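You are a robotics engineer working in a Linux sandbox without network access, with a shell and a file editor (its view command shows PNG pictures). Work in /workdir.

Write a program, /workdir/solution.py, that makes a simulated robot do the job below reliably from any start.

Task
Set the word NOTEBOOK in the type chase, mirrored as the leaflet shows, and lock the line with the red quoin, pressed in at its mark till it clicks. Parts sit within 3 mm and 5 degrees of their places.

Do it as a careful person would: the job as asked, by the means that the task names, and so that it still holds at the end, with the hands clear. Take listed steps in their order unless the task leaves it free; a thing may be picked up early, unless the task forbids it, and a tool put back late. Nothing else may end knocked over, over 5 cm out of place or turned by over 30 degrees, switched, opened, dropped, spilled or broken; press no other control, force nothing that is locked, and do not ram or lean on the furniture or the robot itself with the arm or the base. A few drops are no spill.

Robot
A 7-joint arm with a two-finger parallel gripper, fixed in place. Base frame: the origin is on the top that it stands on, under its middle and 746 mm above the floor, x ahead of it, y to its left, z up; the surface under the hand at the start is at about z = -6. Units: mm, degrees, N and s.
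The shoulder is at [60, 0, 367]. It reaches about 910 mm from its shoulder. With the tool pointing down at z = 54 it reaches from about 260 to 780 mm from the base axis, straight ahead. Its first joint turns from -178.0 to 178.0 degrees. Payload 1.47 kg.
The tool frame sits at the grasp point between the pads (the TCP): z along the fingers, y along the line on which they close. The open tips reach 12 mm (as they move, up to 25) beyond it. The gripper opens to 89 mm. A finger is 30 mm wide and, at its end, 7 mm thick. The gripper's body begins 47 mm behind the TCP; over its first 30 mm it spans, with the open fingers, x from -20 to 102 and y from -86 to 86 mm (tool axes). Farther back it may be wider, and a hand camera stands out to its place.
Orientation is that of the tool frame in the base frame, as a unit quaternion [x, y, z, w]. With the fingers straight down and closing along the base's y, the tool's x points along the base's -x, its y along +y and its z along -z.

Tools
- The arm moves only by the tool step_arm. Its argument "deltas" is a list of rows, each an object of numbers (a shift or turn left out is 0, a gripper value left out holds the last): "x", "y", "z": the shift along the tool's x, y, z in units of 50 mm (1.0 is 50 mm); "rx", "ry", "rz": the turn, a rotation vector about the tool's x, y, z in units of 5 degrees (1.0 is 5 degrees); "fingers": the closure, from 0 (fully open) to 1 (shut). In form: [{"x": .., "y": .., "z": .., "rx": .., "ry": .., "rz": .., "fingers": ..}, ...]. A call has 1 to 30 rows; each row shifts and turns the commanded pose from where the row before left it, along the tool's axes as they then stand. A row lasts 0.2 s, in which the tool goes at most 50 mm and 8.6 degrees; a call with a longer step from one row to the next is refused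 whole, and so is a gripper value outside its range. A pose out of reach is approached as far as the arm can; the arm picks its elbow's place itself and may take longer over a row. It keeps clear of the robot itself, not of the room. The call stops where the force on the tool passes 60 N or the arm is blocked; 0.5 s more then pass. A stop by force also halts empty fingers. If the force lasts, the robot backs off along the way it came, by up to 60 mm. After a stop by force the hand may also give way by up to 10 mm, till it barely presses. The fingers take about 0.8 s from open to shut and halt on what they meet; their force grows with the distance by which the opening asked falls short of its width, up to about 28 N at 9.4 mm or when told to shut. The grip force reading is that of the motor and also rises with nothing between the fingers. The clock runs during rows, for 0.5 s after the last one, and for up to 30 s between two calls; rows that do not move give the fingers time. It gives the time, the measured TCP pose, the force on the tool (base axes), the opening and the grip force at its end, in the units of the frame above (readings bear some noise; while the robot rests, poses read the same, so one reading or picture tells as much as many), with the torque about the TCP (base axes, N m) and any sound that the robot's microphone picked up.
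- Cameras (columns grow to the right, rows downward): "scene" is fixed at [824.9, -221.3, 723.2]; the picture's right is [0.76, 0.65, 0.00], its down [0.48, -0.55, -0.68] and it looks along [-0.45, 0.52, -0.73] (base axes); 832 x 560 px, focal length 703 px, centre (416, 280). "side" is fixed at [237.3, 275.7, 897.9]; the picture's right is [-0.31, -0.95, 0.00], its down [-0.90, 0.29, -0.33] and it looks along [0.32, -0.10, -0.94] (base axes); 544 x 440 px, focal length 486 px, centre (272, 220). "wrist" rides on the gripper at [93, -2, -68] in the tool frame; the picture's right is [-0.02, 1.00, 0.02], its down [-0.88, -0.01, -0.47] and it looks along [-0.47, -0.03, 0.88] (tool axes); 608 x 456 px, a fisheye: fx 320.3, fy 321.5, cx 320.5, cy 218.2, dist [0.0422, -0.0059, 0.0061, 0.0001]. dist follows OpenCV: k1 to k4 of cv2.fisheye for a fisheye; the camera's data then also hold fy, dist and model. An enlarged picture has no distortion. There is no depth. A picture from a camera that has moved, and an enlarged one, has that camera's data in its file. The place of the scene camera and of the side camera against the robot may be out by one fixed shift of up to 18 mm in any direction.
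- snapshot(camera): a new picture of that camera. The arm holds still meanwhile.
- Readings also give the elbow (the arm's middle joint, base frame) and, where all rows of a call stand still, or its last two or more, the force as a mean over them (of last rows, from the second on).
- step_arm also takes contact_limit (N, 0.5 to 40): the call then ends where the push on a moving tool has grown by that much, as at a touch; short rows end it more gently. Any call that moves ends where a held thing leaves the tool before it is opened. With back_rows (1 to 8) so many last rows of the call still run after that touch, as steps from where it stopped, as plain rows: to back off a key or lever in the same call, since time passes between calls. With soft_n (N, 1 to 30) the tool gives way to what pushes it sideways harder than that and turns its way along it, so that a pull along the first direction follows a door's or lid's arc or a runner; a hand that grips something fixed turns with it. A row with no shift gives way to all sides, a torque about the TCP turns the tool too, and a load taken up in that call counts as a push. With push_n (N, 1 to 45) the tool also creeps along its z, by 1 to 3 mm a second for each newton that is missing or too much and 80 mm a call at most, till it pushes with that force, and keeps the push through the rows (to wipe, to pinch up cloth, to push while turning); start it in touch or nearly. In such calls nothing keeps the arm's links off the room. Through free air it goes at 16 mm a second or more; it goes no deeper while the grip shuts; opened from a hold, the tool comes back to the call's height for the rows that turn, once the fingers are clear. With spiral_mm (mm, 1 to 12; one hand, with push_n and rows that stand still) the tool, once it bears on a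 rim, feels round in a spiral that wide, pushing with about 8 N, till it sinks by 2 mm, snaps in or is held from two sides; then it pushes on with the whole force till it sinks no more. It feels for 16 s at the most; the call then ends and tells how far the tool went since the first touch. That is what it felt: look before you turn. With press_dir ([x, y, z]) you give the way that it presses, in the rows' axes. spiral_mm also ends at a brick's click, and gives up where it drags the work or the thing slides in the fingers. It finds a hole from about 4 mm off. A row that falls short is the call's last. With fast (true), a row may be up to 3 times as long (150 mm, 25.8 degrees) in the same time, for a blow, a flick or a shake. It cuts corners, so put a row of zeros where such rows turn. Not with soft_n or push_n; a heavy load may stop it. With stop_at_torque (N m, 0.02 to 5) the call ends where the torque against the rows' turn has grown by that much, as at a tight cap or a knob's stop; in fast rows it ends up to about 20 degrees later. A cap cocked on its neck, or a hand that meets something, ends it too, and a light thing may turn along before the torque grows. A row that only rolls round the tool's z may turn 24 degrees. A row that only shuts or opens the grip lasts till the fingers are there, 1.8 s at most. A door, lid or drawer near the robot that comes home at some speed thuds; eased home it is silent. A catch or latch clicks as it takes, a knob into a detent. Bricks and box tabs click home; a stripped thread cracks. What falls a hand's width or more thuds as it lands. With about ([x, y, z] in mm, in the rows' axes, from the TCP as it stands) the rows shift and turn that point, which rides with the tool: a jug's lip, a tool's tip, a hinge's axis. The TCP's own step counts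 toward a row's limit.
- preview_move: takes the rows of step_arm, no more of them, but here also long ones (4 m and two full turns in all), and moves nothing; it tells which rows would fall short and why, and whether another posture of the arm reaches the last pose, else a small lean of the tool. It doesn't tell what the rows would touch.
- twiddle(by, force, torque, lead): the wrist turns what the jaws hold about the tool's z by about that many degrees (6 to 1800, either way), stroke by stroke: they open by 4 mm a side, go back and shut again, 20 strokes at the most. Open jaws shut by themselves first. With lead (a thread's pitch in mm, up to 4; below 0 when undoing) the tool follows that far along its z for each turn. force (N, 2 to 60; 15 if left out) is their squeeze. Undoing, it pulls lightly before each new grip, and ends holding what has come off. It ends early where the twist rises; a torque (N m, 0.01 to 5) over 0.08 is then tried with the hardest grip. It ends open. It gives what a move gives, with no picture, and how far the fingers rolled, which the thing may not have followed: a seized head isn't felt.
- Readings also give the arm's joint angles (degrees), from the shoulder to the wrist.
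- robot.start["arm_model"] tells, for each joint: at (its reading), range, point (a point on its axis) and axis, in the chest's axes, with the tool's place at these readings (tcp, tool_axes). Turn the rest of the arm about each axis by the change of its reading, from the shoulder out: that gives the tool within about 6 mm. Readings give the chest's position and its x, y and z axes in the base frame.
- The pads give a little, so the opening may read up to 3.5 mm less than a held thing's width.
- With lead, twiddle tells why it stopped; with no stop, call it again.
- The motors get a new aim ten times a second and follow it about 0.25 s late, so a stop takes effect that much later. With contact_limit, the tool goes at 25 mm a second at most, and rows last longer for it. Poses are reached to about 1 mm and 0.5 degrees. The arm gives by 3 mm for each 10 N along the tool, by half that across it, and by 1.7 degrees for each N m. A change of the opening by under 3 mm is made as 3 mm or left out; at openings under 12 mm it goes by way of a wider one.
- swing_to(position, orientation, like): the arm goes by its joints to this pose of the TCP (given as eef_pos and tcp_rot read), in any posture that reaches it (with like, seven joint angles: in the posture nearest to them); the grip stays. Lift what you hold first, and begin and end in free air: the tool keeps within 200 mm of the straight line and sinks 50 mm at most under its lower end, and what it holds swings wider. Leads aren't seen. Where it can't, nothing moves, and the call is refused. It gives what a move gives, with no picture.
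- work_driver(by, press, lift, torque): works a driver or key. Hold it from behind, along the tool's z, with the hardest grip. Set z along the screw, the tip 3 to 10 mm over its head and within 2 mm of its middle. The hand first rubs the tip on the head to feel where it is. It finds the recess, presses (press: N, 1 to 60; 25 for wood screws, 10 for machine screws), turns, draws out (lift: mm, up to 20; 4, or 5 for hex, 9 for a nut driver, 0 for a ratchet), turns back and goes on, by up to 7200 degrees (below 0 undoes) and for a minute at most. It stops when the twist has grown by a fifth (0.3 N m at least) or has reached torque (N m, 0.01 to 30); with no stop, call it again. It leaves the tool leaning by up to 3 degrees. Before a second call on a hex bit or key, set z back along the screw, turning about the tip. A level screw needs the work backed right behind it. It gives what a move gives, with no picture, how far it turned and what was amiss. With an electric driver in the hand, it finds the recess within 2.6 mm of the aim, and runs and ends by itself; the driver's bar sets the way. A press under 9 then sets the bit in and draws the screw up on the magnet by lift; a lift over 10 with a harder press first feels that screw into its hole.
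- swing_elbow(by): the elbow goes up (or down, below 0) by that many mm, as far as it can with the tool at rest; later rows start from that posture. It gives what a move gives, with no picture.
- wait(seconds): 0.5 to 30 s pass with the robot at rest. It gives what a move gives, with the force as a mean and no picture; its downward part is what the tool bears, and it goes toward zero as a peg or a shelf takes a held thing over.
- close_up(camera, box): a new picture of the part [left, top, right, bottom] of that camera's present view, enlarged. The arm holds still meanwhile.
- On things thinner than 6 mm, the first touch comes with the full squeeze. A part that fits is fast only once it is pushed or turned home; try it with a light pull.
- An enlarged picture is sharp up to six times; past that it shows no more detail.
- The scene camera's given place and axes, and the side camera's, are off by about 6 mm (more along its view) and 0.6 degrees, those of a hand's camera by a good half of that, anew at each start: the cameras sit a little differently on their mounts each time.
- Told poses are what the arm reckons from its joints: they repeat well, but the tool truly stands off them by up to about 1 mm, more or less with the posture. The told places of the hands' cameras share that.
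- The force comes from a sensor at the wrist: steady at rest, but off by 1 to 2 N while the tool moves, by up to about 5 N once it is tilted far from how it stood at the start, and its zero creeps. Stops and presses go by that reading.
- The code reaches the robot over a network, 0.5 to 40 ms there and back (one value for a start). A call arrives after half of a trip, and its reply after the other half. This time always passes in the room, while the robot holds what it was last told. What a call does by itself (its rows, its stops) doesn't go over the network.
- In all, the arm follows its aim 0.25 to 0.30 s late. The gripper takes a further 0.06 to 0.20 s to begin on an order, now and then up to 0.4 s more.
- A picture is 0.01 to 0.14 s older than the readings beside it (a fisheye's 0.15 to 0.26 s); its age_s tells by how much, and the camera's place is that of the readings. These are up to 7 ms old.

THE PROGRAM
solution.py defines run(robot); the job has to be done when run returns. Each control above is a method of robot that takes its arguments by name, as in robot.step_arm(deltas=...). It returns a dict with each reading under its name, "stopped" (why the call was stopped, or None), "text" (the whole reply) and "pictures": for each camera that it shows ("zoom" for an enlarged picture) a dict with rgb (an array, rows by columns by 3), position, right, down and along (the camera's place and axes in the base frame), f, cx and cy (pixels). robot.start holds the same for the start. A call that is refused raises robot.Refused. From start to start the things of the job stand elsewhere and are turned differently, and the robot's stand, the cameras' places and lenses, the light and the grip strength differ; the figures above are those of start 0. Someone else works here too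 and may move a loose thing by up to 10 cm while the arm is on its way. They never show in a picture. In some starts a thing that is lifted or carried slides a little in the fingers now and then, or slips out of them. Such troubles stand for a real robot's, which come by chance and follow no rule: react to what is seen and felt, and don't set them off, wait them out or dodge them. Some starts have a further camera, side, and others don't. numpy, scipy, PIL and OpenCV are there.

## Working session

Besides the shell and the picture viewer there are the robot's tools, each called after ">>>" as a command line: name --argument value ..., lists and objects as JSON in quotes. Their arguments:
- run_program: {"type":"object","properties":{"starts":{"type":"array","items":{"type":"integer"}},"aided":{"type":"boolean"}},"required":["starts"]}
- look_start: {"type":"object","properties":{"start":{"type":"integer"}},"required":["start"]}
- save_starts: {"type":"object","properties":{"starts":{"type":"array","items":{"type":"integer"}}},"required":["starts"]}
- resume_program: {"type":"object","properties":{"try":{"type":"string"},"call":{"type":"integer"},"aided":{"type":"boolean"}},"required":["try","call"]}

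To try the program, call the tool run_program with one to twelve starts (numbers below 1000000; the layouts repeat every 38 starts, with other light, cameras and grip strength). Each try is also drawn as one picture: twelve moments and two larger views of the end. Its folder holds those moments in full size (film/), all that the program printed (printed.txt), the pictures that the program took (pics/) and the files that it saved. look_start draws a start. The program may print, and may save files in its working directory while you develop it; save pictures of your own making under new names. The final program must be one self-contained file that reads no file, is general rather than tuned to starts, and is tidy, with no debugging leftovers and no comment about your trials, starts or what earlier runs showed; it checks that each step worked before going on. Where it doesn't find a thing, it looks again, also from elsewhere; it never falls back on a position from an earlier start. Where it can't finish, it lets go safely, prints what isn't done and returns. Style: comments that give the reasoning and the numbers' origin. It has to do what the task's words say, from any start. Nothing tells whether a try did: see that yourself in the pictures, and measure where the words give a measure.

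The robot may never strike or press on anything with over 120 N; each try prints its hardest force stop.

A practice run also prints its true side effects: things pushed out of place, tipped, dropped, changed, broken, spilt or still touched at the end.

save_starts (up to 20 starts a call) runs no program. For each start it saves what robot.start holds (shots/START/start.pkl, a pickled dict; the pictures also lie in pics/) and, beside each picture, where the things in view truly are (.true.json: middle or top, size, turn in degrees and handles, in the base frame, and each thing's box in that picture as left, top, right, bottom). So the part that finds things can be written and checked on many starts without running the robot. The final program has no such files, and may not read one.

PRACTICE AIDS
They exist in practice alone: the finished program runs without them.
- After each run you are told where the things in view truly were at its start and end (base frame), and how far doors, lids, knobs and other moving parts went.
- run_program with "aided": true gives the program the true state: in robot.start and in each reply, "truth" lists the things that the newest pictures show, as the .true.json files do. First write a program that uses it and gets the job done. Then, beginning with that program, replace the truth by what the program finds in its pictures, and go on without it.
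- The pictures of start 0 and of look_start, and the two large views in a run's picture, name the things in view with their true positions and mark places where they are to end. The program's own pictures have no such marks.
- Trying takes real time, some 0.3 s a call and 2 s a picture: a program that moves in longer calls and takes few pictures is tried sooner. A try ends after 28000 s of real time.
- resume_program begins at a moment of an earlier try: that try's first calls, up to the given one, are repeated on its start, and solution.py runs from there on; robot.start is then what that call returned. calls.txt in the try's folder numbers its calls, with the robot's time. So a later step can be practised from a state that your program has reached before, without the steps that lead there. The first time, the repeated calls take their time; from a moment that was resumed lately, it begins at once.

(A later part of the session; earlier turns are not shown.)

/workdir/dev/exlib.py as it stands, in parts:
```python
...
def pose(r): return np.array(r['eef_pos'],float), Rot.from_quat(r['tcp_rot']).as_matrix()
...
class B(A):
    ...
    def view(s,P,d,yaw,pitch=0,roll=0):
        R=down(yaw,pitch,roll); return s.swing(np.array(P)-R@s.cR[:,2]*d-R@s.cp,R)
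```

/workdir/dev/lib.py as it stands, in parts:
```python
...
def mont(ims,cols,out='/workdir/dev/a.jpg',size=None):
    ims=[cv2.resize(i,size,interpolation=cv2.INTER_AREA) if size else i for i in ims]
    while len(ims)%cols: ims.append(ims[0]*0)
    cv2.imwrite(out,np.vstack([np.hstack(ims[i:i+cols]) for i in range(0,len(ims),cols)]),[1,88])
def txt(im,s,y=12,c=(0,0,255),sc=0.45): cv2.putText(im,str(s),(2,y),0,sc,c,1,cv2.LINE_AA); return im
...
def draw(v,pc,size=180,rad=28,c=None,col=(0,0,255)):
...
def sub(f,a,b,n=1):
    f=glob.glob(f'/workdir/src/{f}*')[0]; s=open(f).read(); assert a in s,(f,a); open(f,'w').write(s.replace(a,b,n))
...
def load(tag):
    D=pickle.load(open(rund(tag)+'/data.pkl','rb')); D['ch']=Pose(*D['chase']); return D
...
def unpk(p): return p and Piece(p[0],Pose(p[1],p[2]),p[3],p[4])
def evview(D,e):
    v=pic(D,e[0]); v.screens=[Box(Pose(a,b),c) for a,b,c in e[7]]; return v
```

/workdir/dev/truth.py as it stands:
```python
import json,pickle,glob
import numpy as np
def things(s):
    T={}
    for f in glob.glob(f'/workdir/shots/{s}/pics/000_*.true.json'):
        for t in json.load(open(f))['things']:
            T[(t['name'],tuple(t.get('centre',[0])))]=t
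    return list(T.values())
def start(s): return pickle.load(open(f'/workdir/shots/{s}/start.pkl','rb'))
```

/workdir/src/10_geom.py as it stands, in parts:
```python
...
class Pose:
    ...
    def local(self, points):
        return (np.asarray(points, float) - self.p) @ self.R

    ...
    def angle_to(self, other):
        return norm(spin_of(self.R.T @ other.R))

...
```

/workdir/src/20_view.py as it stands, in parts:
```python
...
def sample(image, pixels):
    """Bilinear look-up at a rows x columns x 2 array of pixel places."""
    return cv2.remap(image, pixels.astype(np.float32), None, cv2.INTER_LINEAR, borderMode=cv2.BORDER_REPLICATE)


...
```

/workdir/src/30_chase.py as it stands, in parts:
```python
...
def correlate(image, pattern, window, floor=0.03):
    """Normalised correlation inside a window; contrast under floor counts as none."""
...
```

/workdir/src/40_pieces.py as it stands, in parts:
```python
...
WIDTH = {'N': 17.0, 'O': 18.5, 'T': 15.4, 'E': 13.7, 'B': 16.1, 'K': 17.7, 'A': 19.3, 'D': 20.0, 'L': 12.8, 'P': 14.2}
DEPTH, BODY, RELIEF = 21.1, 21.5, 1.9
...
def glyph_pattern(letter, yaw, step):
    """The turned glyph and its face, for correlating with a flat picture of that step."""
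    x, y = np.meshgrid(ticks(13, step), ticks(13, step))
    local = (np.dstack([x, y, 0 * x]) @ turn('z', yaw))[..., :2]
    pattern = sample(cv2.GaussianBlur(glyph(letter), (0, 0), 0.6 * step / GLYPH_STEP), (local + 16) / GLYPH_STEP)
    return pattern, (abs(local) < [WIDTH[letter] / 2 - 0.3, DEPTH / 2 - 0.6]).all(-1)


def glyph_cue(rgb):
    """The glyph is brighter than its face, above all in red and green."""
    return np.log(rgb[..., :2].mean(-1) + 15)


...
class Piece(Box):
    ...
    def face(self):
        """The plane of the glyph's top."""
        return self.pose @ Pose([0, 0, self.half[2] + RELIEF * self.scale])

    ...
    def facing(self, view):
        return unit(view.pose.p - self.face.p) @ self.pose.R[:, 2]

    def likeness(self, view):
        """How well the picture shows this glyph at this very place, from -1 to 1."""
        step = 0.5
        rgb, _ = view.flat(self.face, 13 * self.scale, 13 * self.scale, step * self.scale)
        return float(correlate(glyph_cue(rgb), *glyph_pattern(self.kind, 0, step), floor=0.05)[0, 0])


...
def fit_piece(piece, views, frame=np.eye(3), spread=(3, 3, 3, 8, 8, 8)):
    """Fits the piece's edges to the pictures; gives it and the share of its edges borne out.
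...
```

View /workdir/dev/a.jpg

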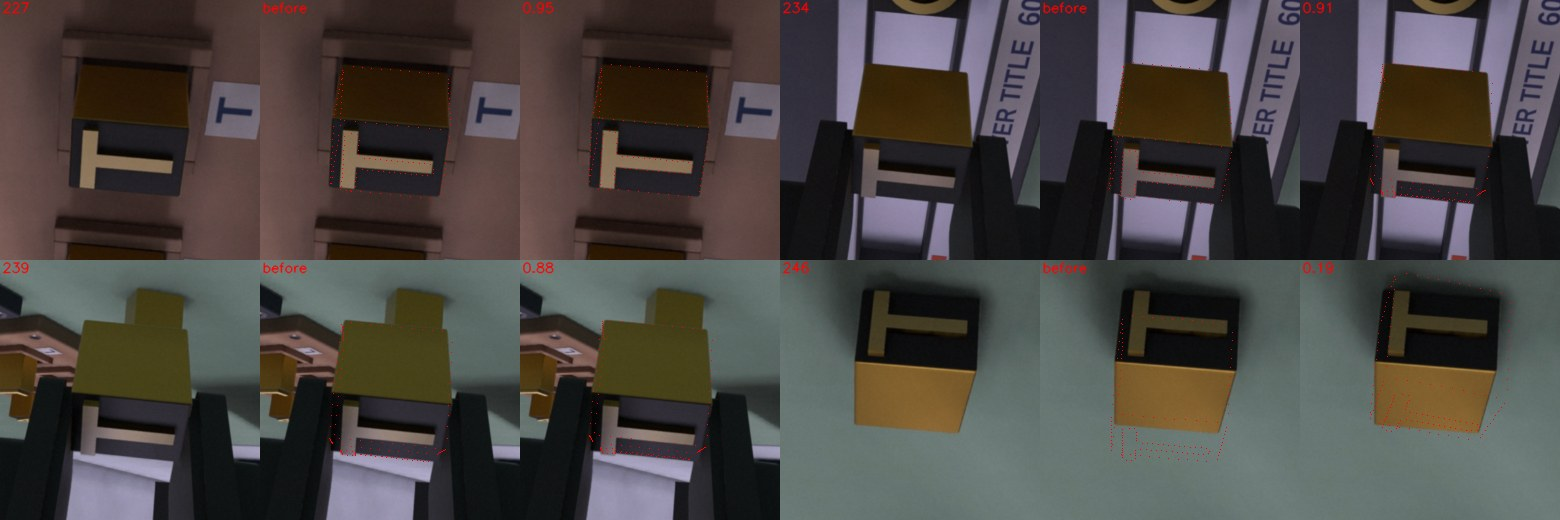

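```bash
cd /workdir/dev && grep -n "inspect L\|left the tool\|> pick\|> survey\|< survey" ../runs/014_start14/log.txt | grep -v TROUBLE | cut -c1-150; grep REFUSED ../runs/014_start*/log.txt | sed 's/.*start//; s/log.txt//; s/swing_to REFUSED it found no way there; nothing moved//; s/array//g' | cut -c1-120
```

```text
29:> survey 0
208:< inspect L at [-166.7   -1.8  -12. ] yaw -0.0 tilt 0
218:< survey (['quoin', 'B', 'N', 'T', 'O', 'O', 'A', 'E', 'K', None, 'P', 'L', 'O'], [(array([375.2, 296.3, -30.8]), array([ 45.,  45., 260.])), (arr
219:> pick N at [113.1  64.1 -22.9] yaw -43.7 tilt 90
249:> pick N at [  21.6 -153.6  -20.7] yaw 83.3 tilt 0
277:> pick O at [139.5 -23.  -10.9] yaw -18.0 tilt 0
304:> pick T at [277.4 -62.4 -21.2] yaw -156.0 tilt 90
330:> pick T at [ 179.1 -188.   -20.6] yaw 173.8 tilt 0
361:> pick E at [-263.    -1.7  -11.2] yaw -0.1 tilt 0
379:  #289 swing t361 [  19.2 -155.2   61.3] F[ 0.5 -1.2  0.3] o0.0 g21.3  the held thing left the tool; the commanded pose is now the measured one  [
390:> survey 1
431:< survey (['quoin', 'B', 'O', 'O', 'A', 'K', None, 'P', 'L', 'N', 'O', 'T', 'E'], [(array([377.3, 293.8, -30.8]), array([ 45.,  45., 260.])), (arr
432:> pick E at [ -67.  -226.5  -24.6] yaw -65.9 tilt 90
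465:> pick E at [  90.  -184.2  -20.6] yaw -126.7 tilt 0
493:> pick B at [-225.2  130.7  -23.5] yaw -159.9 tilt 90
505:  #388 swing t474 [-102.1  -16.    85.1] F[ 0.1 -0.3  0. ] o0.0 g22.2  the held thing left the tool; the commanded pose is now the measured one  [
517:> survey 2
562:< survey (['quoin', 'O', 'O', 'A', 'K', None, 'P', 'L', 'N', 'O', 'T', 'E', 'B'], [(array([377.5, 293.3, -30.8]), array([ 45.,  45., 260.])), (arr
563:> pick B at [-119.1  -15.8  -21.3] yaw -173.6 tilt 90
589:> pick B at [  10.  -145.4  -20.6] yaw -156.7 tilt 0
620:> pick O at [178.1 141.  -20.7] yaw -128.0 tilt 0
647:> pick O at [304.9 151.2 -20.6] yaw 153.0 tilt 0
672:> pick O at [  99.9 -168.6  -20.6] yaw 173.1 tilt 0
699:> pick K at [-215.9   29.8  -11. ] yaw -3.2 tilt 0
738:> pick quoin at [  2.5 113.5 -23.4] yaw -75.4 tilt 90
773:> pick quoin at [  -3.1 -167.1  -13.9] yaw 173.5 tilt 0
1/:  #425  (([ -50.,  -51.,    0.,  155.,   -6.,   97., -131.]), ([-290.6, -223.4,  303. ]))
1/:  #427  (([ -50.,  -51.,    0.,  155.,   -6.,   97., -131.]), ([-290.6, -223.4,  303. ]))
1/:  #428  (([ -49.,  -49.,    0.,  143.,   -6.,  108., -132.]), ([-290.6, -223.4,  373. ]))
1/:  #429  (([ -44.,  -43.,    0.,  145.,   -2.,   95., -128.]), ([-228.6, -228. ,  336.5]))
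1/:  #430  (([ -61.,  -59.,   -0.,  148.,    5.,   99., -145.]), ([-263.2, -223.1,  366.4]))
1/:  #431  (([ -49.,  -48.,    0.,  149.,    4.,   90., -133.]), ([-214.9, -227.9,  333.2]))
1/:  #432  (([ -37.,  -46.,    0.,  142.,  -10.,  104., -144.]), ([-257.1, -229.7,  373. ]))
1/:  #434  (([ -37.,  -46.,    0.,  142.,  -10.,  104., -144.]), ([-257.1, -229.7,  373. ]))
1/:  #435  (([ -28.,  -42.,   -0.,  151.,   -1.,   85., -133.]), ([-182.5, -189.5,  297.8]))
1/:  #436  (([ -33.,  -42.,   -0.,  148.,   -2.,   89., -134.]), ([-196.9, -210.6,  316.9]))
14/:  #34  (([-28., -46.,   0., 155., -10.,  74., 107.]), ([-239.9,  -35. ,  298.9]))
14/:  #36  (([-28., -46.,   0., 155., -10.,  74., 107.]), ([-239.9,  -35. ,  298.9]))
14/:  #318  (([-52., -49.,   8., 177.,  12.,  59.,  49.]), ([-276. ,  -90.8,  166.9]))
14/:  #338  (([-43.,  57.,  -0., 135.,  71., -66.,  13.]), ([  20. , -170. ,   56.1]))
14/:  #339  (([-49.,  28.,  -0., 152.,  73., -38.,  79.]), ([ -27.2, -196.9,   84.6]))
14/:  #402  (([-27., -58.,   0., 159.,  -7.,  85., 130.]), ([-282.1,  -77.3,  298.9]))
14/:  #404  (([-27., -58.,   0., 159.,  -7.,  85., 130.]), ([-282.1,  -77.3,  298.9]))
14/:  #405  (([-34., -45.,  -0., 152.,   2.,  95., 120.]), ([-308.3,  -85.5,  304.1]))
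14/:  #406  (([-42., -44.,  -0., 152.,  -4.,  85., 115.]), ([-240.5,  -86.4,  301.6]))
14/:  #579  (([ -11.,   31.,  -10.,  159.,   50.,  -41., -163.]), ([-87.2,   0. ,  73.1]))
14/:  #580  (([-59.,   7.,  -0., 147.,   1.,  12.,  73.]), ([ -1.5, -29.3, 134.6]))
14/:  #581  (([-64.,  10.,  -0., 142.,   6.,  14.,  64.]), ([ 34.1, -58.3, 134.6]))
28/:  #187  (([ 39.,  28.,   0., 129., 122., -26., -34.]), ([  43.6, -143.2,   79.2]))
32/:  #567  (([ 41.,  22.,   0., 134., 139., -24., -55.]), ([ -79. , -139.9,   79.9]))
32/:  #568  (([   1.,   31.,   -0.,  123.,   63.,   46., -142.]), ([  60. , -170. ,   59.5]))
32/:  #628  (([  50.,   16.,    0.,  145., -109.,   30.,  -28.]), ([-88.3,   0. ,  73.2]))
```

```bash
cd /workdir/dev && cat > t17.py <<'E'
from lib import *
rows=[]
for d in sorted(glob.glob('../runs/01[24]*')):
    D=load(d[8:])
    for e in D['ev']:
        if e[5]!=14: continue
        a,b=unpk(e[1]),unpk(e[2])
        if a.pose.angle_to(b.pose)<8 or (d.endswith('14_start28') and e[0]>700): continue
        v=evview(D,e); f,s=fit_piece(a,[v],frame=e[4],spread=(3,3,.2,.3,.3,8)); f2,s2=fit_piece(b,[v],frame=e[4],spread=(3,3,.2,.3,.3,8))
        L=lambda p:round(p.likeness(v),2) if p.kind in WIDTH else None
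        print(d[8:],e[0],a.kind,'local',round(s,2),L(f),round(f.facing(v),2),round(a.pose.angle_to(f.pose)),'| chosen',round(s2,2),L(f2),round(f2.facing(v),2),round(a.pose.angle_to(b.pose)))
        rows+=[txt(draw(v,f,190,20,a.pose.p),f'{d[8:]} {e[0]}'),draw(v,b,190,20,a.pose.p)]
mont(rows[:32],8)
E
python3 t17.py
```

```text
012_start1 268 E local 0.83 0.25 0.4 0 | chosen 0.96 0.32 -0.26 38
012_start13 216 E local 0.89 0.35 0.38 0 | chosen 0.95 0.28 0.12 24
012_start13 259 B local 0.94 0.65 0.6 0 | chosen 0.8 0.28 0.29 19
012_start13 438 K local 0.94 0.65 0.73 0 | chosen 0.94 -0.07 0.24 28
014_start14 288 E local 0.82 0.72 0.64 0 | chosen 0.77 0.71 0.35 20
014_start28 234 T local 0.97 0.63 0.68 0 | chosen 0.88 0.18 0.1 37
014_start28 581 T local 0.97 0.63 0.68 1 | chosen 0.93 0.55 0.02 40
014_start28 645 T local 0.97 0.63 0.67 0 | chosen 0.88 0.13 0.07 40
014_start32 215 T local 0.95 0.62 0.48 0 | chosen 0.89 0.37 0.16 18
```

View /workdir/dev/a.jpg

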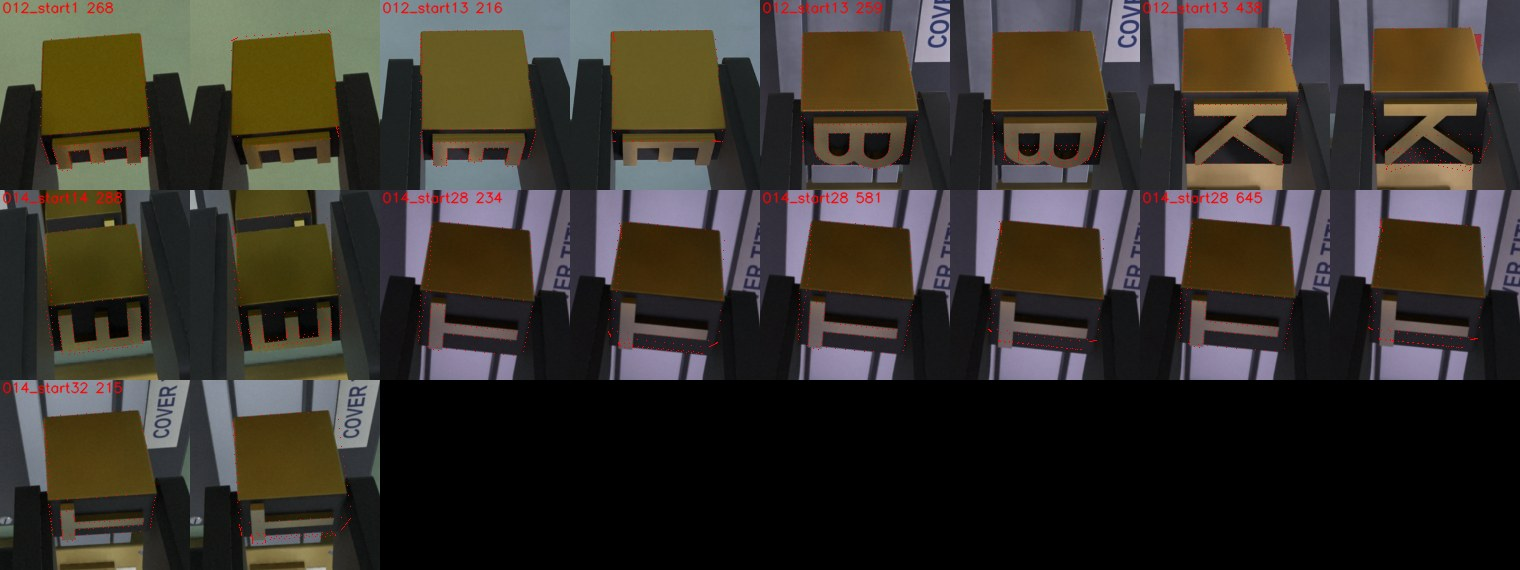

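```bash
cd /workdir/dev && sed -n 86,125p ../src/20_view.py; cat > p3.py <<'E'
from lib import *
sub('40','''        return float(correlate(glyph_cue(rgb), *glyph_pattern(self.kind, 0, step), floor=0.05)[0, 0])
''','''        pattern, face = glyph_pattern(self.kind, 0, step)
        # Seen aslant, the relief's flanks show, and so does whatever lies beyond the face: both are left out.
        sight, grid = self.face.local(view.pose.p), np.indices(face.shape).T
        deeper = [grid - share * RELIEF / step * sight[:2] / sight[2] for share in (0.25, 0.5, 0.75, 1)]
        bare = (np.max([sample(pattern, at) for at in deeper], 0) < 0.3) & (sample(np.float32(face), deeper[-1]) > 0.5)
        return float(correlate(glyph_cue(rgb), pattern, bare | (pattern > 0.5), floor=0.05)[0, 0])
''')
E
python3 p3.py; python3 t17.py; grep -B14 -A3 "O does not go" ../runs/014_start32/log.txt | cut -c1-170 | head -40
```

```text
    normal = tangent[:, ::-1] * [-1, 1]
    span = max(3, int(reach * view.px_per_mm(points.mean(0))))
    offsets = np.arange(-span - 2, span + 3)
    line = pixels[:, None] + offsets[:, None] * normal[:, None]
    colours = np.mean([sample(view.rgb, line + k * tangent[:, None]) for k in (-3, -1.5, 0, 1.5, 3)], 0)
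    profile = np.sqrt(colours + 8) / 5 if cue is None else cue(colours)[..., None]
    step = (profile[:, :-4] + profile[:, 1:-3] - profile[:, 3:-1] - profile[:, 4:]) / 2
    step = norm(step) if cue is None else step[..., 0]
    peak = (step[:, 1:-1] >= step[:, :-2]) & (step[:, 1:-1] >= step[:, 2:])
    merit = np.sqrt(np.maximum(step[:, 1:-1], 0)) * peak * (1 - 0.5 * (offsets[3:-3] / span) ** 2)
    best, row = merit.argmax(1) + 1, np.arange(len(points))
    a, b, c = step[row, best - 1], step[row, best], step[row, best + 1]
    shift = offsets[best + 2] + np.clip(0.5 * (c - a) / np.maximum(2 * b - a - c, 1e-6), -1, 1)
    found = pixels + shift[:, None] * normal
    return found, normal, b * (merit.max(1) > 0) * view.holds(found, 4) * view.holds(pixels, 4)


def misfit(view, points, found, normal, size, least, camera=None):
    """How far (mm) the points lie off those of the edges found for them whose size is over least."""
    return ((view.project(points, camera) - found) * normal).sum(1)[size > least] / view.px_per_mm(points.mean(0))


def robust_step(residuals, x, prior, spread, soft):
    """Gauss-Newton with Cauchy weights of width soft; prior +- spread holds the unknowns."""
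    r0 = residuals(x)
    h = 1e-2 * np.minimum(spread, 1.0)
    J = np.column_stack([(residuals(x + d) - r0) / hi for d, hi in zip(np.diag(h), h)])
    dx = np.zeros_like(x)
    for _ in range(6):
        w = 1 / (soft ** 2 + (r0 + J @ dx) ** 2)
        dx = -np.linalg.solve((J.T * w) @ J + np.diag(spread ** -2.0),
                              (J.T * w) @ r0 + (x - prior) / spread ** 2)
    return x + dx


012_start1 268 E local 0.83 0.81 0.4 0 | chosen 0.96 0.44 -0.26 38
012_start13 216 E local 0.89 0.83 0.38 0 | chosen 0.95 0.63 0.12 24
012_start13 259 B local 0.94 0.92 0.6 0 | chosen 0.8 0.61 0.29 19
012_start13 438 K local 0.94 0.85 0.73 0 | chosen 0.94 0.43 0.24 28
014_start14 288 E local 0.82 0.92 0.64 0 | chosen 0.77 0.91 0.35 20
014_start28 234 T local 0.97 0.94 0.68 0 | chosen 0.88 0.79 0.1 37
014_start28 581 T local 0.97 0.94 0.68 1 | chosen 0.93 0.07 0.02 40
014_start28 645 T local 0.97 0.94 0.67 0 | chosen 0.88 0.05 0.07 40
014_start32 215 T local 0.95 0.94 0.48 0 | chosen 0.89 0.87 0.16 18
= load [ 8.5  0.  28.2] shift [-0.5  0.   0.5] turn 0.1
  #479 step_ t587 [-42.8   0.3  56.1] F[ 0.2 -0.  -0.3] o20.4 g28.2    
  #480 step_ t588 [-41.9   0.6  43.7] F[ 0.1 -0.  -0.2] o20.4 g27.6 {'contact_limit': 8}   
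  #481 step_ t591 [-42.    0.3  30.4] F[-0.1  0.   0.6] o20.4 g27.9 {'contact_limit': 6} stopped in row 13: the force on the tool changed by as much as was asked; the com
  #482 wait t592 [-42.    0.3  30.4] F[-0.1  0.   0.6] o20.4 g28.4    
  #483 step_ t593 [-42.4   0.2  34.7] F[ 0.1  0.1 -0.3] o20.4 g28.3    
  #484 step_ t594 [-42.2   0.2  43.3] F[-0.3  0.  -0.3] o20.4 g28.1 {'contact_limit': 8}   
  #485 step_ t597 [-41.8   0.7  30.3] F[ 0.2 -0.1  0.5] o20.4 g28.3 {'contact_limit': 6} stopped in row 12: the force on the tool changed by as much as was asked; the com
  #486 wait t598 [-41.9   0.7  30.3] F[ 0.3 -0.1  0.5] o20.4 g28.3    
  #487 step_ t599 [-42.3   0.6  35.3] F[ 0.2  0.1 -0.4] o20.4 g27.8    
  #488 step_ t600 [-42.7  -1.1  43.2] F[ 0.   0.  -0.4] o20.4 g27.8 {'contact_limit': 8}   
  #489 step_ t603 [-41.9  -0.1  30.1] F[0.9 2.2 0.1] o20.4 g28.0 {'contact_limit': 6} stopped in row 14: the force on the tool changed by as much as was asked; the comman
  #490 wait t604 [-42.1  -0.1  30.1] F[0.7 2.2 0.3] o20.4 g27.3    
  #491 step_ t605 [-42.8  -0.1  34.5] F[ 0.2  2.9 -1.2] o20.4 g28.4    
! TROUBLE in insert Trouble('O does not go down into the channel')
> let_go
  #492 step_ t606 [-42.8  -0.1  34.6] F[ 0.3  2.9 -1.3] o20.4 g27.2    
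  #493 step_ t607 [-42.5  -0.9  69. ] F[ 0.2  0.2 -0.5] o20.4 g28.5    
```

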